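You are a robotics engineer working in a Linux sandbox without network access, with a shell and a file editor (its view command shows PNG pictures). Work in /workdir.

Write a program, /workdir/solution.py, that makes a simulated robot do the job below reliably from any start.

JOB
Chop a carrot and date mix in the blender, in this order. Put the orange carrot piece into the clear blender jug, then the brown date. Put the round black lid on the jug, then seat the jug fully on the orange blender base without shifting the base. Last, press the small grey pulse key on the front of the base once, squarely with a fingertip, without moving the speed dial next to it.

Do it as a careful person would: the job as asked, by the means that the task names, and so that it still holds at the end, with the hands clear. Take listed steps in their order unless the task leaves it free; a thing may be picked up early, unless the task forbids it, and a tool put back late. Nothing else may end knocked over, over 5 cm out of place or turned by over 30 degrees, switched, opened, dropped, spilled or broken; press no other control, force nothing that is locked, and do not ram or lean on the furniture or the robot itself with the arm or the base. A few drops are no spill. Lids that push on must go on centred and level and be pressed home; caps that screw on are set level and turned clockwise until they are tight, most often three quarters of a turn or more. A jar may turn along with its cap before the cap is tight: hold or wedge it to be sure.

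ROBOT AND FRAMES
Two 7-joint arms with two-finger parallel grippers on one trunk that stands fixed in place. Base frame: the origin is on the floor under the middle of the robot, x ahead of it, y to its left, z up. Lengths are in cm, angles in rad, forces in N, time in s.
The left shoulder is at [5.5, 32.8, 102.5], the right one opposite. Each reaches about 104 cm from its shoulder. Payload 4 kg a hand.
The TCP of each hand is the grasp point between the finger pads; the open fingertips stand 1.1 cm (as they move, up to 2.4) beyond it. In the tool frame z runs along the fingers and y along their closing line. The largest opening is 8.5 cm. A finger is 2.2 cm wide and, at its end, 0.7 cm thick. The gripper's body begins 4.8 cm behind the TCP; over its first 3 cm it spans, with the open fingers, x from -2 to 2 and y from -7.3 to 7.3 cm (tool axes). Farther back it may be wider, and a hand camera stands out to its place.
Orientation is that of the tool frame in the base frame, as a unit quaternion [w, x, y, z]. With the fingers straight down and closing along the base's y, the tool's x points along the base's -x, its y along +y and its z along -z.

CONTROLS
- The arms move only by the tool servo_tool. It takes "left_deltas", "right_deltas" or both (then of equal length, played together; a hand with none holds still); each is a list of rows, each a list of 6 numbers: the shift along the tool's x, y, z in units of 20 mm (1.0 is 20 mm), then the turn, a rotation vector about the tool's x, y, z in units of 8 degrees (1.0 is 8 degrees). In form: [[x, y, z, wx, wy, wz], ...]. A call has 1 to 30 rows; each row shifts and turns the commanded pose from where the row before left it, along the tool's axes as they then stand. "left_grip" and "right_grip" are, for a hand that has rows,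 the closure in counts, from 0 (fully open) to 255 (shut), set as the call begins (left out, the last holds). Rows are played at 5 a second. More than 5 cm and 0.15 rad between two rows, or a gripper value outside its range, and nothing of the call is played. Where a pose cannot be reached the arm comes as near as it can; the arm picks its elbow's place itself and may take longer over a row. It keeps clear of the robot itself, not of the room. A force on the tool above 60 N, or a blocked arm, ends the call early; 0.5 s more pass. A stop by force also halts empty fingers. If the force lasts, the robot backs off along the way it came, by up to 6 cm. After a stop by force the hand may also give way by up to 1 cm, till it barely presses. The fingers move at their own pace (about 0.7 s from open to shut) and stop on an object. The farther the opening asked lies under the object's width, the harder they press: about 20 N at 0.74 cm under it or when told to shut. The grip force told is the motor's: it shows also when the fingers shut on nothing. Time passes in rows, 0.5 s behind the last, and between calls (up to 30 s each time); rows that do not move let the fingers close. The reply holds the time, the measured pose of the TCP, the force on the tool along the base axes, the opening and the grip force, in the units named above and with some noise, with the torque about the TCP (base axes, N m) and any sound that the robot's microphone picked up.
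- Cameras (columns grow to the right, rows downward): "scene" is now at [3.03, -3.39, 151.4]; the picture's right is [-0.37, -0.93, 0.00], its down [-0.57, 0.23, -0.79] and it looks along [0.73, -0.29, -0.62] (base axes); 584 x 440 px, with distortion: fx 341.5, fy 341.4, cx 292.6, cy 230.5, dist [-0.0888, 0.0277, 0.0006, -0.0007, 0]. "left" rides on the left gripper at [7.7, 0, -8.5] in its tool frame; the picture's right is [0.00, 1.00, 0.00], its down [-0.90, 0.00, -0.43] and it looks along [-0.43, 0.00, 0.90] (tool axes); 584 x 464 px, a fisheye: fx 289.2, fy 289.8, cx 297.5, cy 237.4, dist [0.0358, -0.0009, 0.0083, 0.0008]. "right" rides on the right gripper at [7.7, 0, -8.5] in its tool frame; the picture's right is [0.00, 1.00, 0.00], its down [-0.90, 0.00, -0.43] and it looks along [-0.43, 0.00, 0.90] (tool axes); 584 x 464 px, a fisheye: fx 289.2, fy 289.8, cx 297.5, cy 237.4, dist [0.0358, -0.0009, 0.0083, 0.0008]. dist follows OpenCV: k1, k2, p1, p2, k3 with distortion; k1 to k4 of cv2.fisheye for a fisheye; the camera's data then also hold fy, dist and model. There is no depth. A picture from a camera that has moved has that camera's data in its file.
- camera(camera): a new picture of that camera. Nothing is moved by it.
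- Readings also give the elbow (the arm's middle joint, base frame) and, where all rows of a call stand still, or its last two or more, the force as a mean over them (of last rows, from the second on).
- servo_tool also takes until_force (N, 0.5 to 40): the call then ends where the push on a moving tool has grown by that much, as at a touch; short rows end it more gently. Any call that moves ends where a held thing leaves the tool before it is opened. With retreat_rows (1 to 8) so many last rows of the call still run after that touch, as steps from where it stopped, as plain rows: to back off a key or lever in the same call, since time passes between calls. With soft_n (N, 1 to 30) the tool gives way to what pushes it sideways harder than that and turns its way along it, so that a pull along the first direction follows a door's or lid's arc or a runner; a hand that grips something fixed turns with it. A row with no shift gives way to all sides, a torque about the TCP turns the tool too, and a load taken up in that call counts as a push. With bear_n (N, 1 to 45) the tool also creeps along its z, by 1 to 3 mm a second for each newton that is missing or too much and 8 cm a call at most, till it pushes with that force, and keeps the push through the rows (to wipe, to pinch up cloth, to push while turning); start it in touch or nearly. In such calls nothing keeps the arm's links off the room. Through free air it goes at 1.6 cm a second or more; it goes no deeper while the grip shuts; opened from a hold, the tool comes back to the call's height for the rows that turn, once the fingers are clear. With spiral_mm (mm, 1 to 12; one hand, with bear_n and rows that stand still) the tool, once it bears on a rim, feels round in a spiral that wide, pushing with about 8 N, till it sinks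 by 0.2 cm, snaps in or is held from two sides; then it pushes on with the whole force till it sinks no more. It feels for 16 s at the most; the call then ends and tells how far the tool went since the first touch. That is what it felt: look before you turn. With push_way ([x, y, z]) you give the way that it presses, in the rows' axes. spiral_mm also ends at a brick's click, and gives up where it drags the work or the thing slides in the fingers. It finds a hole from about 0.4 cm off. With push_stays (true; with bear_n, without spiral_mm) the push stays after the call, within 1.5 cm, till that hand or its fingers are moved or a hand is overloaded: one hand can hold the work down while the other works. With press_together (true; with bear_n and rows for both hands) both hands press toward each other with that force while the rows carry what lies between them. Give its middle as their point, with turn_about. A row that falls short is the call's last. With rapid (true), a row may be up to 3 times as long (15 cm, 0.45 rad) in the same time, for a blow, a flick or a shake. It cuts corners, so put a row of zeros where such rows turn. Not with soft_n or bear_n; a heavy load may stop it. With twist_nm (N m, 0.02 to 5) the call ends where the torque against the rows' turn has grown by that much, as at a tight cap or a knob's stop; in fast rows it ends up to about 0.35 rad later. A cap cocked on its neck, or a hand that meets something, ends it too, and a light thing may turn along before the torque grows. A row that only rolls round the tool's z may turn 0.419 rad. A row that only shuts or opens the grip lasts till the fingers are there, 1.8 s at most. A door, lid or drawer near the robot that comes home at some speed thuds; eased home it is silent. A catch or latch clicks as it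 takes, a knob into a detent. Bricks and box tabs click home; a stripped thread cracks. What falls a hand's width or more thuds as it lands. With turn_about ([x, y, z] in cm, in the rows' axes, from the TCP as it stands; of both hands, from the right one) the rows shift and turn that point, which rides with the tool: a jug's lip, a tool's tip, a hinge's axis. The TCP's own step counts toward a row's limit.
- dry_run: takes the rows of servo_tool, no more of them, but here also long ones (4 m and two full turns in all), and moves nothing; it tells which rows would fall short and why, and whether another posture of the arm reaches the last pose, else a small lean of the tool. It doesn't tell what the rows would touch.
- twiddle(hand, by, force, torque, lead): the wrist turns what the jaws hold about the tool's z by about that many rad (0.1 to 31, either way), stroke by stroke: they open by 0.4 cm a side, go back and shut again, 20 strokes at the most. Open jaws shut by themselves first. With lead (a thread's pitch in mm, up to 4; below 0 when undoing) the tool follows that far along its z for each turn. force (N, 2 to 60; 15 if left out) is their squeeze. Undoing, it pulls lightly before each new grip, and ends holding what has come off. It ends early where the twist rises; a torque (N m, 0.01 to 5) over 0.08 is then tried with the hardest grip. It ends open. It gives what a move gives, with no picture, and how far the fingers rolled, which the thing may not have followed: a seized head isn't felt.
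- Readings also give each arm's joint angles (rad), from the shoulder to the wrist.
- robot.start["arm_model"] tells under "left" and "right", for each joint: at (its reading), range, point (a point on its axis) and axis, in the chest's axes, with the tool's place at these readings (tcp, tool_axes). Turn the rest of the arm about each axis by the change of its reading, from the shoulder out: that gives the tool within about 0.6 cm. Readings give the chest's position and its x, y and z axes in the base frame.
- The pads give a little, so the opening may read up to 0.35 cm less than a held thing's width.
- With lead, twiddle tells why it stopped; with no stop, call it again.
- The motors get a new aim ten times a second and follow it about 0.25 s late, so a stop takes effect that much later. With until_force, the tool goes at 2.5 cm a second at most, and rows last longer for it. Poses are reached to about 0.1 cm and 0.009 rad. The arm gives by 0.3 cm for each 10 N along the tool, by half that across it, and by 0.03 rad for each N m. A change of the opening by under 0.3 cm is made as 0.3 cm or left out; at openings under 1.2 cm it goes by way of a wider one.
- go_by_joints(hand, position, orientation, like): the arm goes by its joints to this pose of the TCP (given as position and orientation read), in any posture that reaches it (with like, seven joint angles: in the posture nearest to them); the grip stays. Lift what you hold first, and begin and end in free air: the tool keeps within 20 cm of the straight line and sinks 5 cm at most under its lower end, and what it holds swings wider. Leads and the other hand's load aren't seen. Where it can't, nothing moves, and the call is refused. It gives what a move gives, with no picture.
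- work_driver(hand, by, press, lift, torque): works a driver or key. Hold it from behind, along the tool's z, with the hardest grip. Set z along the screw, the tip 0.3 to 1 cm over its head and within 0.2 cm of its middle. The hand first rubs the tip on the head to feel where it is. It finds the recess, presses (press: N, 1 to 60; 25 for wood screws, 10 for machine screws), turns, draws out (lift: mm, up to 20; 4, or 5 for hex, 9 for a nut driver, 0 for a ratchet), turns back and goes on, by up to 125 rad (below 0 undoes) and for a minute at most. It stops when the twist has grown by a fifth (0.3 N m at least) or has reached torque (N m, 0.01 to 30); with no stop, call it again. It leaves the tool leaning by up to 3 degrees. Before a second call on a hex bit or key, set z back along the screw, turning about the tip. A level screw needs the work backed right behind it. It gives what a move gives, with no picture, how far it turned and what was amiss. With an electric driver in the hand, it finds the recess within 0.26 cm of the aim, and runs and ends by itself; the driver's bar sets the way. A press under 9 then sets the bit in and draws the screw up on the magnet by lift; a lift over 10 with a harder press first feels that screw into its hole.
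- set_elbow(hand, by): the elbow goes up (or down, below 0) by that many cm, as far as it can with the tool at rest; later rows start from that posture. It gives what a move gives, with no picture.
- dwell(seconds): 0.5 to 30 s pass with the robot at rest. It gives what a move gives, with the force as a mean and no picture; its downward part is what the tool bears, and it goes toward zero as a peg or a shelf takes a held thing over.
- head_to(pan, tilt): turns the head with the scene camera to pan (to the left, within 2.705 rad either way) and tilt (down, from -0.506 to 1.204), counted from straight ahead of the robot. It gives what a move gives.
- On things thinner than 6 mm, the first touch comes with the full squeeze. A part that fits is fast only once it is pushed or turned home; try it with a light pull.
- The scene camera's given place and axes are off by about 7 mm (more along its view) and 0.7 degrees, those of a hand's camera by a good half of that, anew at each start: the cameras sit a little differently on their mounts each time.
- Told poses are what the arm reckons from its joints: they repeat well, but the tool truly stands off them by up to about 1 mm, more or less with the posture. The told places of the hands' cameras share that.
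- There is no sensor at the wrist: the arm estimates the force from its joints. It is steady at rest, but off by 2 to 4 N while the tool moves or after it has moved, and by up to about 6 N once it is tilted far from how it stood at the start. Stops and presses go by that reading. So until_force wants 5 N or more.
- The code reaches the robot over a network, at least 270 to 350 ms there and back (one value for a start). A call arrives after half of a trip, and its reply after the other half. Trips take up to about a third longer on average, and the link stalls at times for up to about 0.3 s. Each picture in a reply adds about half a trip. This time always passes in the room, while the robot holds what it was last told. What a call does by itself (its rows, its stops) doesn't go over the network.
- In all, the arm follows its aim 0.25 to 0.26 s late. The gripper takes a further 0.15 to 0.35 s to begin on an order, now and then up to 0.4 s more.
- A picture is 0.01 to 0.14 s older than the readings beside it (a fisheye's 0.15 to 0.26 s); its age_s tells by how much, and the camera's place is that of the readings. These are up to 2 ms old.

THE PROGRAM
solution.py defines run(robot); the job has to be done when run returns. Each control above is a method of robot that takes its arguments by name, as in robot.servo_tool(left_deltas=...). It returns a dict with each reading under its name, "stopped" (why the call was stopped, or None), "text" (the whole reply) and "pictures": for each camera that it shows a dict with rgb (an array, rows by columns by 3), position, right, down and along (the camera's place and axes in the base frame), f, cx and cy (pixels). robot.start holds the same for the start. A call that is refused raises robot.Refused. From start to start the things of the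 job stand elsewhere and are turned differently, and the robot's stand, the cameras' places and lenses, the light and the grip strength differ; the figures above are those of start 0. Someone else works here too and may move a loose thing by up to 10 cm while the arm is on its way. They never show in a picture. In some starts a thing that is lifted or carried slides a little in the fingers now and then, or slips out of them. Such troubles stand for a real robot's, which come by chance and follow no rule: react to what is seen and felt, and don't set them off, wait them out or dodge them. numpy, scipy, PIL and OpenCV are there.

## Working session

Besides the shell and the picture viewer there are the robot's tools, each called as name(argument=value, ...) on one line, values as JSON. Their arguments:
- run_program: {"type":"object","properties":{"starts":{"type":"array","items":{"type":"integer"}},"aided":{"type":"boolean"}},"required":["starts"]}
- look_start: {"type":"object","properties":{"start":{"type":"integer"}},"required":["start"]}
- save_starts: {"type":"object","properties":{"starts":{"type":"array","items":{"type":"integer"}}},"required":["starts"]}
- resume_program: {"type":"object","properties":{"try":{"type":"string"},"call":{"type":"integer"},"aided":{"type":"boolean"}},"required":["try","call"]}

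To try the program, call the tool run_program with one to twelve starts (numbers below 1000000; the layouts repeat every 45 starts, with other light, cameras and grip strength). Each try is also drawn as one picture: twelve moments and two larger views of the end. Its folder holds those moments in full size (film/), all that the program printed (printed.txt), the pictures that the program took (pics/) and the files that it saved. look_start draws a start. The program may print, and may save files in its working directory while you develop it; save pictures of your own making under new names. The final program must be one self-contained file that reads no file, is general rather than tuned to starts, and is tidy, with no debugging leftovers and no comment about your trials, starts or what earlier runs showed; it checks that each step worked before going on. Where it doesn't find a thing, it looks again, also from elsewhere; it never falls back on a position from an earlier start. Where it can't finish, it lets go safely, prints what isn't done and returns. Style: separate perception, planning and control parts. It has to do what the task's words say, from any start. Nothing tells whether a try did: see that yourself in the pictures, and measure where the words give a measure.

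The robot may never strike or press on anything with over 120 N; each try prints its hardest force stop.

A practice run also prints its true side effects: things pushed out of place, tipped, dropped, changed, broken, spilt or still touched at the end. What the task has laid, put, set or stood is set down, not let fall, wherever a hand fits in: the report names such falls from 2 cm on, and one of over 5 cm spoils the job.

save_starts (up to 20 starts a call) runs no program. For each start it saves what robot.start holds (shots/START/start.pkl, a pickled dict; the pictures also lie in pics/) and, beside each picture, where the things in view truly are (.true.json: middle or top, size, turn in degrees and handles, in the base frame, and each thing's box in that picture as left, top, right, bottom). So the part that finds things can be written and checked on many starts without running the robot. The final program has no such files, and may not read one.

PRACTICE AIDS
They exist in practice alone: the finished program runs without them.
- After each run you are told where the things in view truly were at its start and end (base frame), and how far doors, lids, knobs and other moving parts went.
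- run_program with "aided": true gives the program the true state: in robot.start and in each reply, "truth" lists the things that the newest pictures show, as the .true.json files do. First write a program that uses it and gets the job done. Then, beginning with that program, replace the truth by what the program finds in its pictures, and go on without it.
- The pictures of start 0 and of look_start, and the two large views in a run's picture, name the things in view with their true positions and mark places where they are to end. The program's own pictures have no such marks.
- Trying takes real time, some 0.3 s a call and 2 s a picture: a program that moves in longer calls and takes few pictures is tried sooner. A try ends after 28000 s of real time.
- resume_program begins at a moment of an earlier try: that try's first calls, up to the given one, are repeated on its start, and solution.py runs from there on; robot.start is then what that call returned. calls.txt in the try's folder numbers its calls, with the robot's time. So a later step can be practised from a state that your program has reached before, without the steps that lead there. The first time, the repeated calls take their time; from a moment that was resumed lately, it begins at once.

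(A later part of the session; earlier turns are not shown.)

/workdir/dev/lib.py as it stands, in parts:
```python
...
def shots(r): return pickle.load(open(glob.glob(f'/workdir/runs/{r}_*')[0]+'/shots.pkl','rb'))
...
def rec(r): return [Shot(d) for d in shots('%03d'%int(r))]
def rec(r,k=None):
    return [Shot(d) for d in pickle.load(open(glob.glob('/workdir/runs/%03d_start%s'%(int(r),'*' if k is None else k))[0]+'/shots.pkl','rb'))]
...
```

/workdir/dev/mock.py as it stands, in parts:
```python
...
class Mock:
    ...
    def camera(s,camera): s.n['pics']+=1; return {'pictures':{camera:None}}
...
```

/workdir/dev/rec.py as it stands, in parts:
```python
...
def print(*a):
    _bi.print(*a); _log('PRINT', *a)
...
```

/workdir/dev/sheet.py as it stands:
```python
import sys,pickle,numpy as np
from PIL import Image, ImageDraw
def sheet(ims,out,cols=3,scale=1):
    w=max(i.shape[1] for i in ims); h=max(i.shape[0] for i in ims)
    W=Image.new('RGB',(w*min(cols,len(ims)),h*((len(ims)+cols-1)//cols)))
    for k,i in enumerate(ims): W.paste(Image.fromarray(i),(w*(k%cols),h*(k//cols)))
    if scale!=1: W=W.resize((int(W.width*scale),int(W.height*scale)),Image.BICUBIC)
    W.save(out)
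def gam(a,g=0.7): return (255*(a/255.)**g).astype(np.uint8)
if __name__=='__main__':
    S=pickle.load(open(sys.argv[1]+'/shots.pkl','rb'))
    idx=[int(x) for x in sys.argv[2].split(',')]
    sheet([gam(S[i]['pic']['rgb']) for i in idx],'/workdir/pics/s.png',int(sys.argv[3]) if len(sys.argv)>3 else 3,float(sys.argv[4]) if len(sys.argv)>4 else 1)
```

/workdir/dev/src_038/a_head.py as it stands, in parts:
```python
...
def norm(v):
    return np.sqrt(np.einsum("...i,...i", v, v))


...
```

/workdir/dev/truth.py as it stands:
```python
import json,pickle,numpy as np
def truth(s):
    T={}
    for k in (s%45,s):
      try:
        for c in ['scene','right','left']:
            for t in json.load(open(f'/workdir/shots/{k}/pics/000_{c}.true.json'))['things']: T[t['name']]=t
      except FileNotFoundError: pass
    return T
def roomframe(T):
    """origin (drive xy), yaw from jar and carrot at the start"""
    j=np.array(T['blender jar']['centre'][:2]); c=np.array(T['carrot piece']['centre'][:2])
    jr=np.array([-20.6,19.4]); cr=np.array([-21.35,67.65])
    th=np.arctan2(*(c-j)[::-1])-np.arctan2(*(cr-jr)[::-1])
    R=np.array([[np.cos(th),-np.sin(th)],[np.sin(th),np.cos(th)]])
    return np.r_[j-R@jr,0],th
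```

```bash
cd /workdir && cat src/c1_plan.py src/c2_errands.py
```

```text
# ======================================================================================
# Planning: postures and ways for an arm
# ======================================================================================

@dataclass(eq=False)
class Option:
    """One way to do a step: tool poses that are passed in straight lines."""
    poses: list
    cost: float = 0.0


@dataclass(eq=False)
class Plan:
    """An option, the arm's postures along it, and the straight moves that lead to it (None if by the joints)."""
    option: Option
    cost: float
    postures: np.ndarray
    lead: list = None


def sample_ways(ways):
    """Places and axes along several ways of equally many poses, step by step."""
    places = np.array([[pose.p for pose in way] for way in ways])
    axes = np.array([[pose.R for pose in way] for way in ways])
    yield places[:, 0], axes[:, 0]
    for k in range(places.shape[1] - 1):
        shift = places[:, k + 1] - places[:, k]
        spin = turn_vector(axes[:, k].transpose(0, 2, 1) @ axes[:, k + 1])
        count = int(np.ceil(max(norm(shift).max() / 3.0, norm(spin).max() / 0.17, 1)))
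        for t in np.arange(1, count + 1) / count:
            yield places[:, k] + t * shift, axes[:, k] @ turn(t * spin)


def crowding(gaps):
    """The cost of passing obstacles at these shares of their margins."""
    return (2 * (1 - gaps) ** 2 + 4 * (gaps < 0)).sum(-1)


class ArmPlanner:
    """Plans for one arm in posture q. The obstacles on the way to a step may differ from those within it.

    A heavy thing that the step lifts is given by its weight and its place in the tool frame. The obstacles' shapes
    are ample: at need, the step may enter them by its leeway, a share of their margins."""

    def __init__(self, chain, q, hand, on_the_way, within, lifts, leeway):
        self.chain, self.q, self.hand = chain, q, hand
        self.on_the_way, self.within = on_the_way, within
        self.lifts, self.leeway = lifts, leeway

    def gaps(self, q, obstacles):
        """Each posture's distances from each obstacle and, last, from the arm's own upper part, counted in margins."""
        centres, radii = self.chain.balls(q, self.hand)
        links = len(LINK_BALLS)
        middle = centres[:, links:].mean(1)
        size = (norm(centres[0, links:] - middle[0]) + radii[links:]).max()
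        gaps = []
        for obstacle in obstacles:
            if isinstance(obstacle, Drop):
                gaps.append(np.maximum(obstacle.distance(centres[:, -1]), 0))
                continue
            gap = obstacle.distance(middle) - size
            near = gap < obstacle.margin
            gap[near] = (obstacle.distance(centres[near, links:]) - radii[links:]).min(-1)
            gaps.append(np.minimum(gap, (obstacle.distance(centres[:, :links]) - radii[:links]).min(-1)))
        own = [Rod(self.chain.shoulder, end, 5.5) for end in (centres[:, 5:6], self.chain.shoulder - 30 * UP)]
        gaps.append(np.min([rod.distance(centres[:, links:]) - radii[links:] for rod in own], (0, 2)))
        return np.array(gaps).T / ([obstacle.margin for obstacle in obstacles] + [3.0])

    def follow(self, ways, which, q, obstacles, least):
        """Follow the numbered ways from these postures: which get through, at what cost, and by what postures."""
        alive, cost, tracks = np.arange(len(q)), np.zeros(len(q)), []
        gaps, slack = np.ones((len(q), len(obstacles) + 1)), np.ones(len(q))
        for p, R in sample_ways(ways):
            if not len(alive):
                break
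            moved, reached = self.chain.reach(q[alive], p[which[alive]], R[which[alive]], 4)
            jump = np.abs(moved - q[alive]).max(1)
            gaps[alive] = np.minimum(gaps[alive], self.gaps(moved, obstacles))
            slack[alive] = np.minimum(slack[alive], self.chain.slack(moved) / 0.3)
            cost[alive] += 2 * np.maximum(jump - 0.3, 0)
            q = q.copy()
            q[alive] = moved
            tracks.append(q)
            alive = alive[reached & (gaps[alive] >= least).all(1) & (jump < 0.7)]
        cost += crowding(gaps) + (1 - slack) ** 2
        return alive, cost[alive], np.stack(tracks or [q], 1)[alive]

    def rate(self, options, which, q, costs, leads):
        """Plans for the numbered options, begun in these postures."""
        alive, strain, tracks = self.follow([option.poses for option in options], which, q, self.within, -self.leeway)
        if not len(alive):
            return []
        costs = costs[alive] + strain + 0.3 * self.chain.droop(q[alive]) ** 2
        if self.lifts:
            burdens = self.chain.burden(tracks.reshape(-1, 7), *self.lifts).reshape(len(alive), -1)
            spare = SHOULDER_STRENGTH - burdens.max(1)
            costs += np.where(spare > 0.5, 2 * np.maximum(1 - spare / 3, 0) ** 2, np.inf)
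        return [Plan(options[i], options[i].cost + cost, track, leads and leads[i])
                for i, cost, track in zip(which[alive], costs, tracks) if cost < np.inf]

    def led_plans(self, options, rise):
        """Plans that reach their options in a straight line or, with a rise, up, across and down."""
        here = self.chain.pose(self.q)
        leads = [[option.poses[0]] for option in options]
        if rise is not None:
            leads = [[pose.at_height(max(here.p[2], goal.p[2]) + rise) for pose in (here, goal)] + [goal]
                     for goal, in leads]
        gaps = np.minimum(self.gaps(self.q, self.on_the_way)[0], 1)
        at_rest = crowding(gaps) + max(1 - self.chain.slack(self.q) / 0.3, 0) ** 2
        ways, q = [[here] + lead for lead in leads], np.tile(self.q, (len(leads), 1))
        alive, strain, tracks = self.follow(ways, np.arange(len(ways)), q, self.on_the_way, np.minimum(gaps - 0.1, 0))
        q = tracks[:, -1]
        return self.rate(options, alive, q, strain - at_rest + 0.05 * norm(q - self.q) + 0.01 * (rise or 0), leads)

    def joint_plans(self, options, cost):
        """Plans that begin in any posture."""
        which = np.repeat(np.arange(len(options)), min(900 // len(options), 120))
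        seeds = RANDOM.uniform([-2.8, -1.3, -2.8, 0.5, -1.6, -0.6, -2.6], [2.8, 1.3, 2.8, 2.3, 1.6, 1.9, 2.6],
                               (len(which), 7))
        seeds[::3] = self.q + RANDOM.normal(0, 0.5, seeds[::3].shape)
        p, R = next(sample_ways([option.poses for option in options]))
        q, reached = self.chain.reach(seeds, p[which], R[which], 20)
        usable = reached & (self.chain.droop(q) < 1.5)
        which, q = which[usable], q[usable]
        return self.rate(options, which, q, cost + 0.05 * norm(q - self.q), None)

    def plans(self, options, joint_cost=0.5):
        """Plans for the options, best first; dearer options and ways are only tried while they may pay."""
        options = sorted((option for option in options if self.chain.spans(option.poses)), key=lambda o: o.cost)
        plans, best = [], np.inf
        for batch in (options[i:i + 30] for i in range(0, len(options), 30)):
            for rise in (None, 0, 8, 20):
                if best > batch[0].cost + 0.3 + 0.01 * (rise or 0):
                    plans += self.led_plans(batch, rise)
                    best = min((plan.cost for plan in plans), default=np.inf)
            if best > batch[0].cost + 0.2 + joint_cost:
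                plans += self.joint_plans(batch, joint_cost)
                best = min((plan.cost for plan in plans), default=np.inf)
        return sorted(plans, key=lambda plan: plan.cost)

    def legs_clear(self, starts, ends):
        """Whether straight joint moves keep their distance, or at least do not close in near tight ends."""
        starts, ends = np.broadcast_arrays(np.atleast_2d(starts), np.atleast_2d(ends))
        t = np.linspace(0, 1, int(np.clip(np.abs(ends - starts).max() / 0.08, 8, 40)))
        q = (starts[:, None] + t[:, None] * (ends - starts)[:, None]).reshape(-1, 7)
        wide = [replace(obstacle, margin=4.0) if obstacle not in BODY else obstacle for obstacle in self.on_the_way]
        gap = self.gaps(q, wide).reshape(len(starts), len(t), -1)
        gained = (norm(ends - starts)[:, None] * t)[..., None]
        needed = np.minimum(0.9, np.minimum(gap[:, :1] + gained, gap[:, -1:] + gained[:, ::-1]) - 0.15)
        tcp = self.chain.forward(q)[0].reshape(len(starts), -1, 3)
        line = tcp[:, :1] + t[:, None] * (tcp[:, -1:] - tcp[:, :1])
        sag = np.minimum(tcp[:, 0, 2], tcp[:, -1, 2]) - tcp[..., 2].min(1)
        return (gap >= needed).all((1, 2)) & (norm(tcp - line).max(1) < 16) & (sag < 3.5)

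    def route(self, goal):
        """Postures to pass by straight joint moves, ending with the goal, or None."""
        start = self.q
        if self.legs_clear(start, goal)[0]:
            return [goal]
        from_start, to_goal = np.empty((0, 7)), np.empty((0, 7))
        lowest = self.chain.forward([start, goal])[0][:, 2].min() - 2
        for spread in (0.25, 0.45, 0.7):
            via = start + RANDOM.random((400, 1)) * (goal - start) + RANDOM.normal(0, spread, (400, 7))
            via = via[(self.chain.slack(via) > 0.1) & (self.chain.droop(via) < 1.2)
                      & (self.chain.forward(via)[0][:, 2] > lowest) & (self.gaps(via, self.on_the_way).min(1) > 1)]
            via = via[np.argsort(norm(via - start) + norm(via - goal))][:60]
            if not len(via):
                continue
            out, on = self.legs_clear(start, via), self.legs_clear(via, goal)
            if (out & on).any():
                return [via[np.argmax(out & on)], goal]
            from_start, to_goal = np.vstack([from_start, via[out]]), np.vstack([to_goal, via[on]])
            length = norm(from_start - start)[:, None] + norm(from_start[:, None] - to_goal) + norm(to_goal - goal)
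            if length.size:
                a, b = np.unravel_index(np.argsort(length, axis=None)[:100], length.shape)
                joined = self.legs_clear(from_start[a], to_goal[b])
                if joined.any():
                    return [from_start[a[np.argmax(joined)]], to_goal[b[np.argmax(joined)]], goal]
        return None

    def first_passable(self, plans):
        """The first plan that the arm can get to, and its route if that is by the joints."""
        tried = []
        for plan in plans:
            if plan.lead is not None:
                return plan, None
            if len(tried) < 4 and all(np.abs(plan.postures[0] - q).max() > 0.6 for q in tried):
                tried.append(plan.postures[0])
                route = self.route(plan.postures[0])
                if route is not None:
                    return plan, route
        return None, None


def arm_obstacles(chain, q):
    """An arm in one posture, as obstacles for the other arm."""
    joints, tool = chain.forward(q)[2][0], chain.pose(q)
    return [Rod(joints[1], joints[3], 7.5), Rod(joints[3], joints[5], 7.0),
            Rod(joints[5], tool.p, 6.0), Rod(tool.at([2, 0, -13]), tool.at([2, 0, -7]), 9.0)]


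# ======================================================================================
# Planning: the ways in which each thing can be taken and put down
# ======================================================================================

@dataclass(eq=False)
class Errand:
    """The options for a step, the fingers' opening in it, and the margins of the things that it comes close to."""
    options: list
    opening: float = None
    margins: dict = field(default_factory=dict)
    keep_clear: list = field(default_factory=list)
    lifts: tuple = None
    leeway: float = 0.0


@dataclass(eq=False)
class Load:
    """A held thing: its pose in the tool frame, where it was taken from, and the opening that it keeps up."""
    name: str
    grip: Pose
    home: Pose
    width: float = 0.0

    def balls(self):
        """Balls that cover the thing, the last one in its middle."""
        if self.name in PIECES:
            length, radius, _ = PIECES[self.name]
            balls = [(side * (length - radius), 0, radius, radius) for side in (-1, 1, 0)]
        else:
            balls = [(*place[:2], 2.2, 2.0) for place in np.vstack([6.4 * ROUND[::3], 3.4 * ROUND[::6], UP])]
        if self.name == "jug":
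            balls = [(x, y, z + LID_ON_JUG.p[2], r) for x, y, z, r in balls[:16:2]] + [(0, 0, 6, 5.7), (0, 0, 15, 6.6)]
        balls = np.array(balls, float)
        return np.column_stack([self.grip.at(balls[:, :3]), balls[:, 3]])


def both_ways(*angles):
    """Angles given in degrees, each with both signs."""
    return np.unique(np.outer(angles, [1, -1])) * DEG


def all_round(step):
    return np.arange(0, 360, step) * DEG


def reach_down(axes, middle, floor, openings):
    """The tool pose with these axes that has a point between its pads and no finger corner below a floor."""
    corners = [(x, side * (opening / 2 + 0.7), fingertip(opening))
               for x in (-1.1, 1.1) for side in (-1, 1) for opening in openings]
    pose = Pose(middle + 0.9 * axes[2, 0] * axes[:, 0], axes)
    return pose.back((pose.at(corners)[:, 2].min() - floor) / axes[2, 2])


def first_lookout(chain, tool, gaze, swing):
    """Raise a hand from its start pose, so that its camera faces where the head looks."""
    wrist = tool.at(chain.wrist)
    wrist = 41 * heading(bearing(wrist) + np.clip(wrap(gaze - bearing(wrist)) / 2, -0.2, 0.2)) + wrist[2] * UP
    poses = [tool_pose(wrist, gaze + swing, pitch * DEG, roll).back(chain.wrist[2])
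             for pitch in (40, 50) for roll in (0, np.pi)]
    return Errand([Option([pose], 0.1 * tool.angle_to(pose) - 0.05 * (pose.p - tool.p)[2]) for pose in poses])


def lookouts(spot, pitches, distance, gaze=None):
    """Poses from which a hand's camera looks down on a spot by one of these pitches, best toward the heading gaze."""
    sight = Pose(np.array([7.7, 0, -8.5]), turn([0, -14 * DEG, 0])).back(-distance)
    return Errand([Option([tool_pose(spot, yaw, pitch * DEG, roll) @ sight.inverse()],
                          0.005 * abs(pitch - pitches[0]) + (0 if gaze is None else wrap(yaw - gaze) ** 2 / 2))
                   for yaw in all_round(30) for pitch in pitches for roll in (0, np.pi)], FULL_OPENING)


def rests(chain, tool, keep_clear):
    """Poses in front of its own shoulder in which an arm can wait."""
    poses = [tool_pose(chain.shoulder + radius * heading(yaw) + rise * UP, yaw, pitch * DEG, roll).back(chain.wrist[2])
             for yaw in both_ways(0, 25, 50, 75, 100) for radius, rise in ((22, 48), (32, 42), (28, 56))
             for pitch in (90, 60) for roll in all_round(90)]
    return Errand([Option([pose], 0.005 * norm(pose.p - tool.p) + 0.1 * pose.angle_to(tool)) for pose in poses],
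                  keep_clear=keep_clear)


def piece_grasps(name, flat, piece):
    """Hover, take and lift, best from straight above and across the piece's length.

    A piece that may have toppled and lie flat is taken with the fingers upright, or with their lowest corners."""
    length, radius, height = PIECES[name]
    opening, options = 2 * np.hypot(length, radius) + 0.7, []
    for askew, flip, lean, sideways in product(both_ways(0, 20, 40, 65), (0, np.pi), both_ways(0, 12, 24, 36),
                                               both_ways(0, 8)):
        axes = tool_pose(piece.p, piece.yaw + askew + flip, np.pi / 2 - lean).R @ turn([sideways, 0, 0])
        grasp = reach_down(axes, piece.at((0 if flat else height) * UP), COUNTER + 0.15 * height, (opening, 2 * radius))
        cost = (askew / 0.7) ** 2 + (lean / 0.55) ** 2 / radius + (sideways / 0.2 / radius) ** 2
        options.append(Option([grasp.back(8), grasp, grasp.shifted(6 * UP)], cost + 6 * flat * abs(lean)))
    return Errand(options, opening, {name: 0})


def piece_releases(jug):
    """Hover over the jug, then reach into its mouth as deep as the hand fits."""
    options = []
    for yaw, lean, depth in product(all_round(30), both_ways(0, 15, 30, 45, 57), (3.5, 2, 0)):
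        low = tool_pose(jug.at(UP * (JUG_WALL[1][1] - depth)) - lean * heading(yaw), yaw, np.pi / 2 - lean)
        options.append(Option([low.shifted(UP * (depth + 7.5)), low], 0.15 * (3.5 - depth) + 0.7 * lean ** 2))
    return Errand(options, None, {"jug": 1.2, "handle": 1.2})


def set_downs(load):
    """Bring a load over the place where it was taken, or over a free place near it."""
    shifts = [np.zeros(3)] + [radius * heading(yaw) for radius in (3, 7, 12) for yaw in all_round(45)]
    over = load.home.shifted(3 * UP) @ load.grip.inverse()
    return Errand([Option([over.shifted(shift)], 0.05 * norm(shift)) for shift in shifts])


def lid_entry(seated):
    """The lid's way into the jug's mouth: its near edge first, which centres it, and then level."""
    ahead = seated.R[:, 0]
    tilted = seated.turned(-10 * DEG * seated.R[:, 1], seated.at([-6.9, 0, LID_DISC[1]]))
    return [tilted.shifted(0.9 * ahead + 2.5 * UP), tilted.shifted(0.9 * ahead + 0.6 * UP),
            tilted.shifted(-0.1 * ahead + 0.3 * UP), seated.shifted(0.3 * UP)]


def lid_way(jug, yaw, side):
    """The lid's poses from a halt beside the jug, where it does not hide the jug from the hand, to its seat."""
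    seated = Pose.upright(jug.at(LID_ON_JUG.p), yaw)
    return [seated.shifted(seated.R @ [-11, 27 * side, 6]), seated.shifted(4.5 * UP)] + lid_entry(seated)


def lid_grasps(lid, jug):
    """Hover, take the knob and lift, in such a way that the lid can then be put on."""
    options = []
    for yaw, pitch, swing, side in product(all_round(20), (85, 72, 60, 50), both_ways(0, 30), (1, -1)):
        grasp = reach_down(lid.R @ tool_pose(lid.p, yaw - lid.yaw, pitch * DEG).R, lid.at(4.4 * UP), lid.p[2] + 3.2,
                           [2 * KNOB_RADIUS])
        in_lid = Pose.upright(lid.p, yaw).inverse() @ grasp
        way = [pose @ in_lid for pose in lid_way(jug, yaw + swing, side)]
        cost = 0.01 * (85 - pitch) + 0.2 * abs(swing) + 0.01 * norm((way[0].p - lid.p)[:2])
        options.append(Option([grasp.back(8), grasp, grasp.shifted(5 * UP)] + way, cost))
    return Errand(options, FULL_OPENING, {"lid": 0, "jug": 1.0})


def lid_placings(jug, load):
    """Take the held lid from a halt beside the jug to its seat."""
    ways = [[pose @ load.grip.inverse() for pose in lid_way(jug, yaw, side)]
            for yaw in all_round(15) for side in (1, -1)]
    options = [Option(way, 0.01 * norm((way[0].p - load.home.p)[:2])) for way in ways]
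    return Errand(options, None, {"jug": 0, "handle": 0}, leeway=0.3)


def jug_ways(jug, base):
    """The jug's poses up, across in front of the base and down onto it, and the cost of each such way."""
    seat = base.at(JUG_ON_BASE.p)
    over = seat + 4.5 * UP
    raised = np.r_[jug.p[:2], over[2]]
    for swing, bulge in product(both_ways(0, 15, 27, 38, 52, 75), (0.2, 0.05)):
        middle = (raised + over) / 2 - bulge * norm(over - raised) * base.R[:, 0]
        yield ([Pose.upright(place, jug.yaw + share * swing)
                for place, share in ((raised, 0), (middle, 0.5), (over, 1), (seat, 1))], 0.3 * abs(swing) + 0.2 - bulge)


def hook_poses(side):
    """In the jug's frame: the hand before the handle, its shut fingers in it, deep enough to spread, and bearing it."""
    inside, deep, loaded = (tool_pose((radius, 0, height), side * 93 * DEG, -2 * DEG, side * roll * DEG).back(-depth)
                            for radius, height, roll, depth in ((8.15, 15.95, 96, -0.3), (8.25, 15.95, 96, 1.0),
                                                                (8.1, 16.1, 99, 1.0)))
    return [inside.back(5.5), inside, deep, loaded]


def hooks(jug, base):
    """Halt, then pass both fingers through the handle, one over the other, such that the jug can then be seated."""
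    options, halts = [], ((8, 0, 0), (6, 15, 0), (5, 28, 0), (7, 5, 20))
    for side, (back, pitch, swing), (way, cost) in product((1, -1), halts, jug_ways(jug, base)):
        before, *_, loaded = poses = hook_poses(side)
        halt = before.turned(-side * DEG * np.array([pitch, 0, swing]), before.p).back(back)
        poses = [jug @ pose for pose in [halt.shifted([0.2 * swing, 0, 2 + 0.1 * pitch])] + poses]
        options.append(Option(poses + [pose @ loaded for pose in way] + [way[-1] @ before], cost + 0.01 * pitch))
    return Errand(options, 0.0, {"jug": 0, "handle": 0}, lifts=(JUG_WEIGHT, loaded.local(JUG_MIDDLE)))


def jug_turnings(jug, by):
    """Pinch the handle and lead it round the standing jug."""
    options = []
    for angle, pitch in product(both_ways(0, 20, 40), (10, 25, 40, 55)):
        pinch = jug @ tool_pose((JUG_HANDLE[3][0], 0, 17), np.pi + angle, pitch * DEG).back(1.0)
        arc = [pinch.turned(UP * by * share, jug.p) for share in (0, 0.25, 0.5, 0.75, 1)]
        if abs(angle) + pitch * DEG < 70 * DEG:
            options.append(Option([pinch.back(8)] + arc + [arc[-1].back(8)], angle ** 2 + (pitch / 60) ** 2))
    return Errand(options, 4.0, {"jug": 0.5, "handle": 0})


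def key_presses(base):
    """Halt before the key, then touch it with the shut fingers, as squarely as there is room for."""
    options = []
    for yaw, pitch, roll in product(both_ways(0, 4, 8, 13, 20), np.array([0, 5, 10, 16]) * DEG, both_ways(0, 90)):
        touch = base @ tool_pose(KEY_FACE, yaw, pitch, roll).back(fingertip(0))
        options.append(Option([touch.shifted(-7 * base.R[:, 0]), touch], (np.hypot(yaw, pitch) / 0.22) ** 2))
    return Errand(options, 0.0, {"base": 0})
```

```bash
cd /workdir && cat src/d_control.py; cat dev/x6.py dev/build.sh dev/lib.py
```

```text
# ======================================================================================
# Control
# ======================================================================================

FAST, CAREFUL, SLOW = 3.0, 1.5, 0.5
TOUCH = 8.0


class Arm:
    """One arm with its gripper, what it holds, and the poses that lead it out of a tight place."""

    def __init__(self, machine, side):
        self.machine, self.side = machine, side
        self.chain = Chain(machine.readings, side)
        self.load = None
        self.way_out = []
        self.handicap = 0.0

    def reading(self, name):
        return np.array(self.machine.readings[f"{self.side}_{name}"], float)

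    @property
    def pose(self):
        return Pose(self.reading("position"), Rotation.from_quat(np.roll(self.reading("orientation"), -1)).as_matrix())

    @property
    def q(self):
        return self.reading("joint angles")

    @property
    def opening(self):
        return float(self.reading("gripper_width"))

    @property
    def force(self):
        return self.reading("ft_force")

    @property
    def torque(self):
        return self.reading("ft_torque")

    def hand(self, opening=None):
        """Balls that cover the hand and its load."""
        balls = hand_balls(self.opening if opening is None else opening)
        return balls if self.load is None else np.vstack([balls, self.load.balls()])

    def servo(self, poses, still=1, **more):
        """Play one row for each pose, and then some rows at rest. Tells whether a touch ended them."""
        steps = [start.inverse() @ end for start, end in zip([self.pose] + poses, poses)]
        rows = [np.r_[step.p / 2, turn_vector(step.R) / (8 * DEG)].tolist() for step in steps] + [[0.0] * 6] * still
        stopped = self.machine.call("servo_tool", **{f"{self.side}_deltas": rows}, **more)["stopped"]
        touched = "as much as was asked" in stopped
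        if not touched and ("blocked" in stopped or "force" in stopped):
            raise Trouble(f"the {self.side} arm met something")
        return touched

    def unload(self):
        """Note that the load has left the hand and should be somewhere below it."""
        load, self.load = self.load, None
        self.machine.kitchen.expect_below(load.name, self.pose.p)
        return load

    def check_hold(self, stopped):
        """Notice if the fingers have lost what they pinched."""
        if self.load and self.load.width and ("left the tool" in stopped or self.opening < 0.4 * self.load.width):
            raise Slipped(f"the {self.unload().name} slipped out of the fingers")

    def set_opening(self, opening):
        counts = int(round(255 * (1 - np.clip(opening / FULL_OPENING, 0, 1))))
        self.servo([], still=7, **{f"{self.side}_grip": counts})

    def move(self, poses, step=FAST, until_force=None):
        """Pass poses in straight lines, by rows of that length. Tells whether a touch ended the move."""
        guard = {} if until_force is None else {"until_force": until_force}
        stalls = 0
        while stalls < 3:
            way = self.pose.steps_along(poses, step)
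            if self.servo(way[:29], **guard):
                return True
            reached = int(np.argmin([self.pose.gap_to(pose, 10) - 0.02 * i for i, pose in enumerate(way[:29])]))
            if len(way) <= 29 and self.pose.gap_to(way[-1], 10) < 0.35 + 0.2 * stalls:
                return False
            stalls += reached < 10
            poses = way[min(reached + 1, len(way) - 1):]
        raise Trouble(f"the {self.side} arm does not get to its aim")

    def follow(self, poses):
        """Pass poses part by part, for as long as the elbow goes the way that is foreseen. Tells whether it did."""
        way, q = self.pose.steps_along(poses, FAST), self.q[None]
        for part in np.array_split(np.array(way), np.ceil(len(way) / 10)):
            self.move(list(part))
            for pose in part:
                q, _ = self.chain.reach(q, pose.p, pose.R, 4)
            if norm(self.chain.elbow(q) - self.chain.elbow(self.q)) > 1.5:
                return False
        return True

    def carry(self, poses, step, until_force=None):
        """Move such that the load passes these poses."""
        return self.move([pose @ self.load.grip.inverse() for pose in poses], step, until_force)

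    def lower(self, by, until_force):
        """Aim lower, without making up for what holds the hand back. Tells whether that force was met."""
        way = self.pose.steps_to(self.pose.shifted(-by * UP), max(0.15, by / 26), 1)
        return self.servo(way, still=3, until_force=until_force)

    def back_out(self):
        way, self.way_out = self.way_out, []
        if way:
            self.move(way, CAREFUL)

    def let_go(self, opening, way_out):
        self.load, self.way_out = None, way_out
        self.set_opening(opening)
        self.back_out()

    def swing(self, q, splits=2):
        """Go by the joints to a posture. Tells whether the arm is then in it."""
        goal = self.chain.pose(q)
        try:
            reply = self.machine.call("go_by_joints", hand=self.side, position=goal.p.tolist(), like=q.tolist(),
                                      orientation=np.roll(Rotation.from_matrix(goal.R).as_quat(), 1).tolist())
        except self.machine.robot.Refused:
            return splits > 0 and self.swing((self.q + q) / 2, splits - 1) and self.swing(q, splits - 1)
        if reply["stopped"]:
            raise Trouble(f"the {self.side} arm was stopped on its way")
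        return np.abs(self.q - q).max() < 0.3


class Machine:
    """The robot with its newest readings, and its moves through the free room."""

    def __init__(self, robot, kitchen):
        self.robot, self.kitchen = robot, kitchen
        self.readings = dict(robot.start)
        self.clicks = 0
        self.arms = [Arm(self, side) for side in SIDES]

    def call(self, control, **arguments):
        reply = dict(getattr(self.robot, control)(**arguments))
        reply["stopped"] = reply.get("stopped") or ""
        self.readings.update(reply)
        self.clicks += "click" in reply["text"]
        for arm in self.arms:
            arm.check_hold(reply["stopped"])
        return reply

    def picture(self, camera):
        return self.call("camera", camera=camera)["pictures"][camera]

    def face(self, spot):
        sight = spot - self.robot.start["pictures"]["scene"]["position"][2] * UP
        self.call("head_to", pan=float(bearing(sight)), tilt=float(np.arctan2(-sight[2], norm(sight[:2]))))

    def other(self, arm):
        return self.arms[arm is self.arms[0]]

    def holder(self, name):
        return next((arm for arm in self.arms if arm.load and arm.load.name == name), None)

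    def free_arms(self):
        return [arm for arm in self.arms if arm.load is None]

    def planner(self, arm, errand, alone=False, over_counter=False):
        other = self.other(arm)
        fixed = [Rod(other.chain.shoulder, other.chain.shoulder - 30 * UP, 7.0)]
        fixed += [] if alone else arm_obstacles(other.chain, other.q)
        fixed += [self.kitchen.drop] if over_counter else []
        on_the_way = fixed + self.kitchen.obstacles({})
        within = fixed + self.kitchen.obstacles(errand.margins) + errand.keep_clear
        return ArmPlanner(arm.chain, arm.q, arm.hand(errand.opening), on_the_way, within, errand.lifts, errand.leeway)

    def best_arm(self, errands, arms=None):
        """The cost of the errands for the arm that suits them best, that arm and its plans."""
        best = np.inf, None, []
        for arm, extra in zip(arms or self.arms, (0, 0.3)):
            plans, extra = [], extra + arm.handicap
            for errand in errands:
                if extra + sum(plan.cost for plan in plans) + 0.4 < best[0]:
                    plans += self.planner(arm, errand, alone=True).plans(errand.options)[:1]
            cost = extra + sum(plan.cost for plan in plans)
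            if len(plans) == len(errands) and cost < best[0]:
                best = cost, arm, plans
        return best

    def assign(self, errands, arms=None):
        """Choose the arm for the errands, and take the other one out of its way."""
        _, arm, plans = self.best_arm(errands, arms)
        if arm is None:
            raise OutOfReach("neither arm finds room for it")
        other = self.other(arm)
        self.arms = [arm, other]
        postures = np.vstack([plan.postures[::-4] for plan in plans] + [plan.postures[0] for plan in plans])
        swept = [solid for q in postures for solid in arm_obstacles(arm.chain, q)]
        rest = rests(other.chain, other.pose, [Group(swept, 8.0)])
        if self.planner(other, rest).gaps(other.q, rest.keep_clear)[0, 0] < 0.6:
            self.approach(other, rest)
        return arm

    def travel(self, arm, errand, joint_cost=0.5):
        """Approach an errand, if need be by way of a rest; an arm that finds no way is less apt to be chosen again."""
        try:
            return self.approach(arm, errand, joint_cost)
        except OutOfReach:
            arm.handicap += 2.0
            if arm.load is not None:
                raise
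        self.approach(arm, rests(arm.chain, arm.pose, []))
        return self.approach(arm, errand)

    def approach(self, arm, errand, joint_cost=0.5):
        """Take an arm to the beginning of the best option, and give that option's poses."""
        if errand.opening is not None and errand.opening < arm.opening - 0.3:
            arm.set_opening(errand.opening)
        loaded = over_counter = arm.load is not None
        for _ in range(8):
            planner = self.planner(arm, errand, over_counter=over_counter)
            plan, route = planner.first_passable(planner.plans(errand.options, joint_cost + loaded))
            if plan is None and not over_counter:
                break
            if plan is None:
                over_counter = False
            elif route is not None:
                all(arm.swing(q) for q in route)
                joint_cost += 1
            elif arm.follow(plan.lead):
                if errand.opening is not None and errand.opening > arm.opening + 0.3:
                    arm.set_opening(errand.opening)
                return plan.option.poses
        raise OutOfReach(f"the {arm.side} arm finds no free way")




# fault injection: the lid is let go over or beside the jug's mouth
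_done = set(); _rng = np.random.default_rng()
_mv = Arm.move
def _move(self, poses, step=FAST, until_force=None):
    l = self.load; K = self.machine.kitchen
    if l and l.name == 'lid' and 'lid' not in _done and norm((poses[-1].p - K.things['jug'].p)[:2]) < 3:
        _done.add('lid')
        off = float(_rng.choice([0, 1.5, 3, 5, 7.5, 10])); print('INJECT lid drop, off', off)
        way = unit((self.pose.p - poses[-1].p) * [1, 1, 0])
        _mv(self, [poses[-1].shifted(off * way)], step)
        self.servo([], 5, **{self.side + '_grip': 0}); self.servo([], 7, **{self.side + '_grip': 255})
    return _mv(self, poses, step, until_force)
Arm.move = _move
cd /workdir; if [ "$1" = final ]; then cat src/*.py > solution.py; else cat src/*.py dev/rec.py $1 > solution.py; fi; python -c "import ast;ast.parse(open('/workdir/solution.py').read())"; wc -l solution.py
import glob,pickle,json,sys,os
for _f in sorted(glob.glob('/workdir/src/*.py')): exec(compile(open(_f).read(),_f,'exec'))
from sheet import sheet,gam
from truth import truth,roomframe
np.set_printoptions(precision=2,suppress=True,linewidth=170)
def st(k): return pickle.load(open(f'/workdir/shots/{k}/start.pkl','rb'))
STARTS=list(range(45))+[45,47,71,90,116]
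def tp(state,h):
    w,x,y,z=state[h+'_orientation']; return Pose(np.array(state[h+'_position'],float),Rotation.from_quat([x,y,z,w]).as_matrix())
def u8(v,g=.6): return gam(np.clip(v.rgb,0,255),g).copy()
def draw(v,items,k=2,crop=None,g=.6,size=None):
    """items: (outline,pose[,colour])"""
    P=[]
    for it in items:
        e=it[0](it[1].local(v.eye)); p,n,s=e.pictured(v,it[1]); P.append((p[s],it[2] if len(it)>2 else (0,255,0)))
    im=u8(v,g); o=np.zeros(2)
    if crop is not None:
        if np.isscalar(crop):
            a=np.vstack([p for p,_ in P]) if sum(len(p) for p,_ in P) else np.array([[0,0],[580,460]]); c=(a.min(0)+a.max(0))/2; r=(a.max(0)-a.min(0)).max()/2+crop; crop=(c[0]-r,c[1]-r,c[0]+r,c[1]+r)
        o=np.array(crop[:2],float); wh=np.array(crop[2:])-o
    else: wh=np.array(im.shape[1::-1])
    if size: k=size/wh.max()
    im=cv2.warpAffine(im,np.array([[k,0,-k*o[0]],[0,k,-k*o[1]]],float),tuple(np.round(wh*k).astype(int)),flags=cv2.INTER_CUBIC)
    for p,c in P:
        for u in (p-o)*k: cv2.circle(im,(int(u[0]*16),int(u[1]*16)),16,c,-1,cv2.LINE_AA,4)
    return im
ERR0={'right':Pose(np.array([-.11,-.035,-.4]),turn(np.array([-.5,.1,-.33])/100)),'left':Pose(np.array([.46,.48,.28]),turn(np.array([-.38,.15,.46])/100)),'scene':Pose(np.zeros(3))}
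def shots(r): return pickle.load(open(glob.glob(f'/workdir/runs/{r}_*')[0]+'/shots.pkl','rb'))
def view0(s): return View(s['pic'],told_camera(s['pic'])@ERR0[s['cam']])
def circ(r,h,n=60):
    a=np.arange(n)*2*np.pi/n; E=Edges(heading(a)*r+UP*h,heading(a+np.pi/2),heading(a)); return lambda eye:E
def TP_(T,name):
    t=T[name]; c=np.array(t['centre'] if 'centre' in t else t['top'],float); y=t['yaw']*DEG
    if name=='blender jar': y+=np.pi/2; return Pose.upright(c-2.3*heading(y)-UP*12.55,y)
    if name=='blender drive': return Pose.upright(c-UP*16.6,y+np.pi/2)
    return Pose.upright(c-UP*{'blender lid':2.6,'carrot piece':1.4,'date':.9}[name],y)

class Shot:
    def __init__(s,d):
        s.__dict__.update(d); P=lambda x: None if x is None else Pose(*x)
        s.things={k:P(v) for k,v in d['things'].items()}; s.tools={k:P(v) for k,v in d['tools'].items()}; s.frame=P(d['frame']); s.camera=P(d['camera'])
    @property
    def picture(s): return dict(s.pic,rgb=cv2.imdecode(s.pic['rgb'],1))
    @property
    def view(s): return View(s.picture,s.camera,s.white,s.blockers)
    @property
    def kitchen(s):
        K=Kitchen(); s.frame and K.lay_out(s.frame); K.things=dict(s.things); K.lidded=s.lidded; return K
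    def true(s,n):
        T=s.allT
        if n=='jug' and 'blender beater' in s.T: return Pose.upright(np.array(T['blender beater']['centre'])-3.1*UP,(T['blender jar']['yaw']+90)*DEG)
        return TP_(T,{'base':'blender drive','jug':'blender jar','lid':'blender lid','carrot':'carrot piece','date':'date'}[n])
def rec(r): return [Shot(d) for d in shots('%03d'%int(r))]
def rec(r,k=None):
    return [Shot(d) for d in pickle.load(open(glob.glob('/workdir/runs/%03d_start%s'%(int(r),'*' if k is None else k))[0]+'/shots.pkl','rb'))]
def true_jug(T):
    if 'blender jar' not in T or 'blender jar mouth' not in T: return None
    y=(T['blender jar']['yaw']+90)*DEG; m=np.array(T['blender jar mouth']['top']); c=np.array(T['blender jar']['centre'])
    z=UP
    for _ in range(4):
        x=unit(heading(y)-z*(heading(y)@z)); z=unit(m-T['blender beater']['centre']) if 'blender beater' in T else unit(m-(c-2.3*x))
    return Pose(m-25*z,np.column_stack([x,np.cross(z,x),z]))
```

```bash
cd /workdir && ls runs/038_start700912/pics | grep png | tr '\n' ' ' | cut -c1-1500; echo; cat runs/038_start700912/printed.txt; cat dev/zoom.py; cat dev/py; cat dev/rec.py
```

```text
000_left.png 000_right.png 000_scene.png 006_scene.png 007_right.png 015_right.png 023_right.png 026_right.png 030_right.png 035_right.png 046_right.png 049_right.png 053_right.png 057_right.png 062_right.png 063_scene.png 064_right.png 070_right.png 077_right.png 082_right.png 083_scene.png 086_right.png 089_right.png 090_scene.png 092_right.png 094_right.png 096_right.png 097_scene.png 099_right.png 102_right.png 104_scene.png 107_right.png 109_right.png 111_scene.png 113_right.png 115_right.png 116_scene.png 119_right.png 123_right.png 124_scene.png 126_right.png 127_scene.png 130_right.png 132_right.png 133_scene.png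 136_right.png 140_right.png 141_scene.png 144_right.png 147_right.png 148_scene.png 150_right.png 153_right.png 154_scene.png 156_right.png 158_right.png 159_scene.png 161_right.png 165_right.png 166_scene.png 168_right.png 170_right.png 171_scene.png 173_right.png 

Trouble: the lid slipped out of the fingers.
Trouble: the lid was not found.
Trouble: the lid was not found.
Trouble: the lid was not found.
Trouble: the lid was not found.
Trouble: the lid was not found.
Trouble: the lid was not found.
Trouble: the lid was not found.
Not done: put the lid on; seat the jug on the base; press the pulse key; take the hand away.
# zoom.py rundir x,y,z half names... : crops around a point in the run's pictures
import sys,json,numpy as np
from PIL import Image,ImageDraw
def proj(j,P):
    R=np.array([j['right'],j['down'],j['along']]); c=R@(np.array(P)-j['position'])
    if len(j['dist'])==5: u=c[:2]/c[2]; r=u@u; u=u*(1+j['dist'][0]*r+j['dist'][1]*r*r)
    else:
        th=np.arctan2(np.hypot(c[0],c[1]),c[2]); k=j['dist']; u=c[:2]/np.hypot(c[0],c[1])*th*(1+sum(k[i]*th**(2*i+2) for i in range(4)))
    return j['f']*u[0]+j['cx'], j['f']*u[1]+j['cy']
d=sys.argv[1]+'/pics/'; P=eval(sys.argv[2]); h=int(sys.argv[3]); names=sys.argv[4:]
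s=Image.new('RGB',(min(4,len(names))*300,(len(names)+3)//4*300))
for i,n in enumerate(names):
    x,y=map(int,proj(json.load(open(d+n+'.json')),P))
    im=Image.open(d+n+'.png').convert('RGB').crop((x-h,y-h,x+h,y+h)).resize((300,300),Image.BICUBIC)
    im=Image.fromarray((255*(np.array(im)/255.)**0.6).astype(np.uint8)); ImageDraw.Draw(im).text((5,5),n,fill=(255,255,0))
    s.paste(im,(i%4*300,i//4*300))
s.save('/tmp/zoom.png')
#!/bin/sh
cd /workdir/dev; OMP_NUM_THREADS=1 PYTHONPATH=/workdir/dev:$PYTHONPATH exec python "$@"


# ---------------- dev recorder
import pickle as _pk, time as _tm, builtins as _bi, io as _io
np.set_printoptions(precision=2, suppress=True, linewidth=200)
_run = run
class _R: pass
_S = _R(); _S.T = {}; _S.fresh = {}; _S.shots = []; _S.t = 0; _S.step = ''; _S.cook = None; _S.log = open('log.txt', 'w')
def _log(*a):
    _bi.print('%5.0f' % _S.t, *a, file=_S.log, flush=True)
def print(*a):
    _bi.print(*a); _log('PRINT', *a)
def _loc(p):
    F = _S.cook and _S.cook.kitchen.frame
    return np.round(F.local(p) if F else np.array(p), 1)
def _true(name, T):
    n = {'base': 'blender drive', 'jug': 'blender jar', 'lid': 'blender lid', 'carrot': 'carrot piece', 'date': 'date'}[name]
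    if n not in T: return None
    t = T[n]; c = np.array(t['centre'] if 'centre' in t else t['top'], float); y = t['yaw'] * DEG
    if name == 'jug':
        y += np.pi / 2
        if 'blender beater' in T: return np.array(T['blender beater']['centre']), UP * 3.1, y, t['tilt']
        return c, np.array([2.3, 0, 12.55]), y, t['tilt']
    if name == 'base': return c, UP * 16.6, y + np.pi / 2, 0
    return c, UP * {'lid': 2.6, 'carrot': 1.4, 'date': .9}[name], y + {'lid': 0, 'carrot': 79, 'date': -4}[name] * DEG, t['tilt']
def _err(name, m, T):
    if m is None: return 'none'
    s = 's%.2f n%d%s' % (m.support, m.seen, '' if m.whole else ' nohandle'); t = _true(name, T)
    if t is None: return s + ' at %s yaw %d tilt %.1f' % (_loc(m.pose.p), m.pose.yaw / DEG, m.pose.tilt / DEG)
    dy = wrap(m.pose.yaw - t[2]) / DEG
    if name in PIECES: dy = (dy + 90) % 180 - 90
    return s + ' err %s' % (m.pose.at(t[1]) - t[0]) + (' %.0fdeg' % dy if name != 'lid' else '') + (' tilt %.1f/%d' % (m.pose.tilt / DEG, t[3]) if m.pose.tilt > 1e-4 else '')
class _Proxy:
    def __init__(s, r): s.r = r; s.start = r.start; s.Refused = r.Refused; s.note(r.start)
    def note(s, rep):
        _S.t = rep.get('time', _S.t)
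        if rep.get('truth') is not None and rep.get('pictures'):
            _S.fresh = {t['name']: t for t in rep['truth']}; _S.T.update(_S.fresh)
    def __getattr__(s, name):
        def f(**a):
            try: rep = getattr(s.r, name)(**a)
            except s.Refused as e: _log('REFUSED', name, str(e)[:200], np.array(a.get('like', []))); raise
            s.note(rep)
            h = a.get('hand') or ('left' if 'left_deltas' in a else 'right' if 'right_deltas' in a else None)
            if h:
                extra = [l[:130] for l in rep['text'].split('\n') if not l.startswith(('left_', 'right_', 'chest', 'head', 'time', 'left joints', 'right joints', 'stops so far'))]
                what = 'JOINTS err %.2f q %s' % (np.abs(np.array(rep[h + '_joint angles']) - a['like']).max(), np.array(a['like'])) if 'like' in a else 'servo %d %s' % (len(a.get(h + '_deltas', [])), ' '.join('%s=%s' % (k[-5:], v) for k, v in a.items() if 'deltas' not in k))
                _log('  ', h[0].upper(), what, _loc(rep[h + '_position']), 'F', np.array(rep[h + '_ft_force']), *(['T', np.array(rep[h + '_ft_torque'])] if _S.cook.machine.holder('jug') else []), 'w', rep[h + '_gripper_width'], *(['!!'] + extra if extra else []))
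            return rep
        return f
_v = Eyes.view
def _view(self, camera, picture, arms, *a):
    v = _v(self, camera, picture, arms, *a); v.number = len(_S.shots); v.T = _S.fresh; v.name = camera; K = _S.cook.kitchen
    P = lambda p: None if p is None else (p.p, p.R)
    pic = dict(picture); pic['rgb'] = cv2.imencode('.png', picture['rgb'])[1]
    _S.shots.append(dict(cam=camera, pic=pic, camera=P(v.camera), white=np.median(self.whites[camera], 0), blockers=np.array(v.blockers), T=_S.fresh, allT=dict(_S.T), step=_S.step, t=_S.t,
        things={k: P(p) for k, p in K.things.items()}, frame=P(K.frame), lidded=K.lidded, loose=list(K.loose), tools={a.side: P(a.pose) for a in arms}, w={a.side: a.opening for a in arms}, q={a.side: a.q for a in arms},
        loads={a.side: a.load and (a.load.name, P(a.load.grip)) for a in arms}))
    _log('PIC', v.number, camera, 'eye', _loc(v.eye))
    return v
Eyes.view = _view
_f = Kitchen.find
def _find(self, name, view, *a, **k):
    m = _f(self, name, view, *a, **k)
    t = _true(name, view.T)
    if m is not None or (t is not None and view.sees(t[0])): _log('      see', view.number, view.name[0], name, _err(name, m, view.T))
    return m
Kitchen.find = _find
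def _wrap(fn, name):
    def g(view, *a, **k):
        m = fn(view, *a, **k); _log('      HELD', view.number, fn.__name__, _err(name, m, view.T)); return m
    return g
find_held_lid = _wrap(find_held_lid, 'lid'); find_hooked_jug = _wrap(find_hooked_jug, 'jug')
_si = sits_in
def sits_in(pose, seat, play):
    ok = _si(pose, seat, play); _log('      SITS', ok, pose.p - seat.p, 'tilt %.1f' % (pose.tilt / DEG), [(n, _S.fresh[n].get('centre', _S.fresh[n].get('top')), _S.fresh[n].get('tilt')) for n in ('blender lid', 'blender jar mouth', 'blender drive') if n in _S.fresh]); return ok
_fj = find_in_jug
def find_in_jug(name, view, jug):
    m = _fj(name, view, jug); _log('      INJUG', view.number, name, _err(name, m, view.T)); return m
_fp = ArmPlanner.first_passable
def _first(self, plans):
    p, r = _fp(self, plans)
    if p is None: _log('NOPLAN', len(plans)); return p, r
    F = _S.cook.kitchen.frame; R = (F.R.T if F else np.eye(3)) @ p.option.poses[0].R
    _log('plan', 'LR'[int(self.chain.shoulder[1] < 0)], 'cost %.2f (%.2f)' % (p.cost, p.option.cost), 'lead', p.lead and len(p.lead), 'route', r and len(r), 'yaw %d pitch %d' % (bearing(R[:, 2]) / DEG, -np.arcsin(R[2, 2].clip(-1, 1)) / DEG), p.postures[0])
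    return p, r
ArmPlanner.first_passable = _first
_a = Cook.attempt
def _att(self, step, tries):
    _S.cook = self; _S.step = getattr(step, '__name__', None) or step.args[0]; _log('=== STEP', _S.step); return _a(self, step, tries)
Cook.attempt = _att
def run(robot):
    t0 = _tm.time()
    try: _run(_Proxy(robot))
    finally:
        _pk.dump(_S.shots, open('shots.pkl', 'wb')); print('t %d real %d cpu %d pics %d' % (_S.t, _tm.time() - t0, _tm.process_time(), len(_S.shots)))
```

```bash
cd /workdir && python dev/zoom.py runs/038_start700912 59.4,7.4,87.6 110 092_right 094_right 096_right 099_right 107_right 109_right 144_right 097_scene
```

```text
(no output)
```

View /tmp/zoom.png

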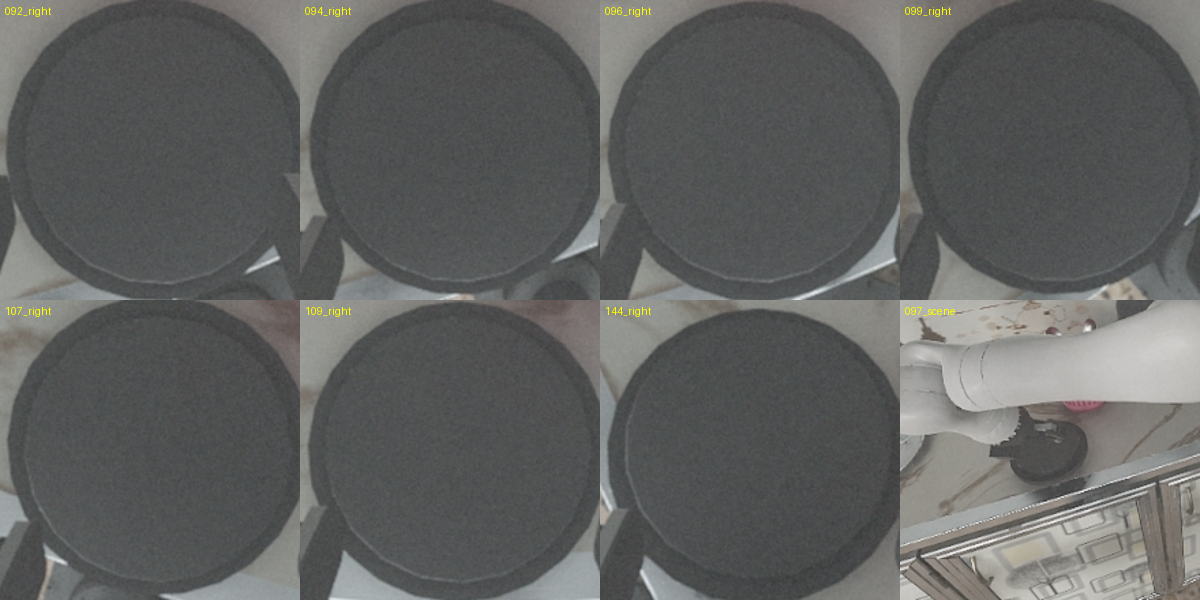

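```bash
cd /workdir && cat > dev/t40.py <<'E'
from lib import *
import glob
# lid sightings on the counter with truth: list
out=[]
for d in sorted(glob.glob('/workdir/runs/0[23][0-9]_start*')):
    if not os.path.exists(d+'/shots.pkl'): continue
    r,k=d.split('/')[-1].split('_start')
    try: S=rec(r,k)
    except Exception as e: print(d,'bad',e); continue
    for i,s in enumerate(S):
        if 'blender lid' not in s.T or s.frame is None: continue
        t=s.T['blender lid']; c=np.array(t.get('centre',t.get('top')))
        if c[2]>92 or any(l and l[0]=='lid' for l in s.loads.values()): continue
        dist=norm(c-s.camera.p)
        if t['tilt']>20 or (dist<60 and s.step=='put_lid_on'):
            out.append((r,k,i,s.cam,round(dist),t['tilt'],c,s.__dict__))
pickle.dump(out,open('/tmp/lids.pkl','wb'))
print(len(out)); 
for o in out:
    if o[5]>20: print(o[:7])
E
dev/py t40.py | awk 'NR<30'
```

```text
127
('037', '450521', 14, 'right', 58, 180, array([ 46.6, -46.9,  87.6]))
('037', '450521', 15, 'scene', 89, 180, array([ 46.6, -46.9,  87.6]))
('037', '450521', 16, 'right', 21, 180, array([ 46.6, -46.9,  87.6]))
('037', '450521', 17, 'right', 31, 180, array([ 46.6, -46.9,  87.6]))
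('037', '450521', 18, 'scene', 89, 180, array([ 46.6, -46.9,  87.6]))
('037', '450521', 19, 'right', 21, 180, array([ 46.6, -46.9,  87.6]))
('037', '450521', 20, 'right', 21, 180, array([ 46.6, -46.9,  87.6]))
('037', '450521', 21, 'scene', 89, 180, array([ 46.6, -46.9,  87.6]))
('037', '450521', 22, 'right', 21, 180, array([ 46.6, -46.9,  87.6]))
('037', '450521', 23, 'right', 31, 180, array([ 46.6, -46.9,  87.6]))
('037', '450521', 24, 'scene', 89, 180, array([ 46.6, -46.9,  87.6]))
('037', '450521', 25, 'right', 21, 180, array([ 46.6, -46.9,  87.6]))
('037', '450521', 26, 'right', 21, 180, array([ 46.6, -46.9,  87.6]))
('037', '450521', 27, 'scene', 89, 180, array([ 46.6, -46.9,  87.6]))
('037', '450521', 28, 'right', 21, 180, array([ 46.6, -46.9,  87.6]))
('037', '450521', 29, 'right', 31, 180, array([ 46.6, -46.9,  87.6]))
('037', '450521', 30, 'scene', 89, 180, array([ 46.6, -46.9,  87.6]))
('037', '450521', 31, 'right', 21, 180, array([ 46.6, -46.9,  87.6]))
('037', '450521', 32, 'right', 21, 180, array([ 46.6, -46.9,  87.6]))
('037', '450521', 33, 'scene', 89, 180, array([ 46.6, -46.9,  87.6]))
('037', '450521', 34, 'right', 21, 180, array([ 46.6, -46.9,  87.6]))
('037', '450521', 35, 'right', 31, 180, array([ 46.6, -46.9,  87.6]))
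('037', '450521', 36, 'scene', 89, 180, array([ 46.6, -46.9,  87.6]))
('037', '450521', 37, 'right', 21, 180, array([ 46.6, -46.9,  87.6]))
('037', '450521', 38, 'right', 21, 180, array([ 46.6, -46.9,  87.6]))
('037', '450521', 39, 'scene', 89, 180, array([ 46.6, -46.9,  87.6]))
('037', '450521', 40, 'right', 21, 180, array([ 46.6, -46.9,  87.6]))
('037', '450521', 41, 'right', 31, 180, array([ 46.6, -46.9,  87.6]))
```

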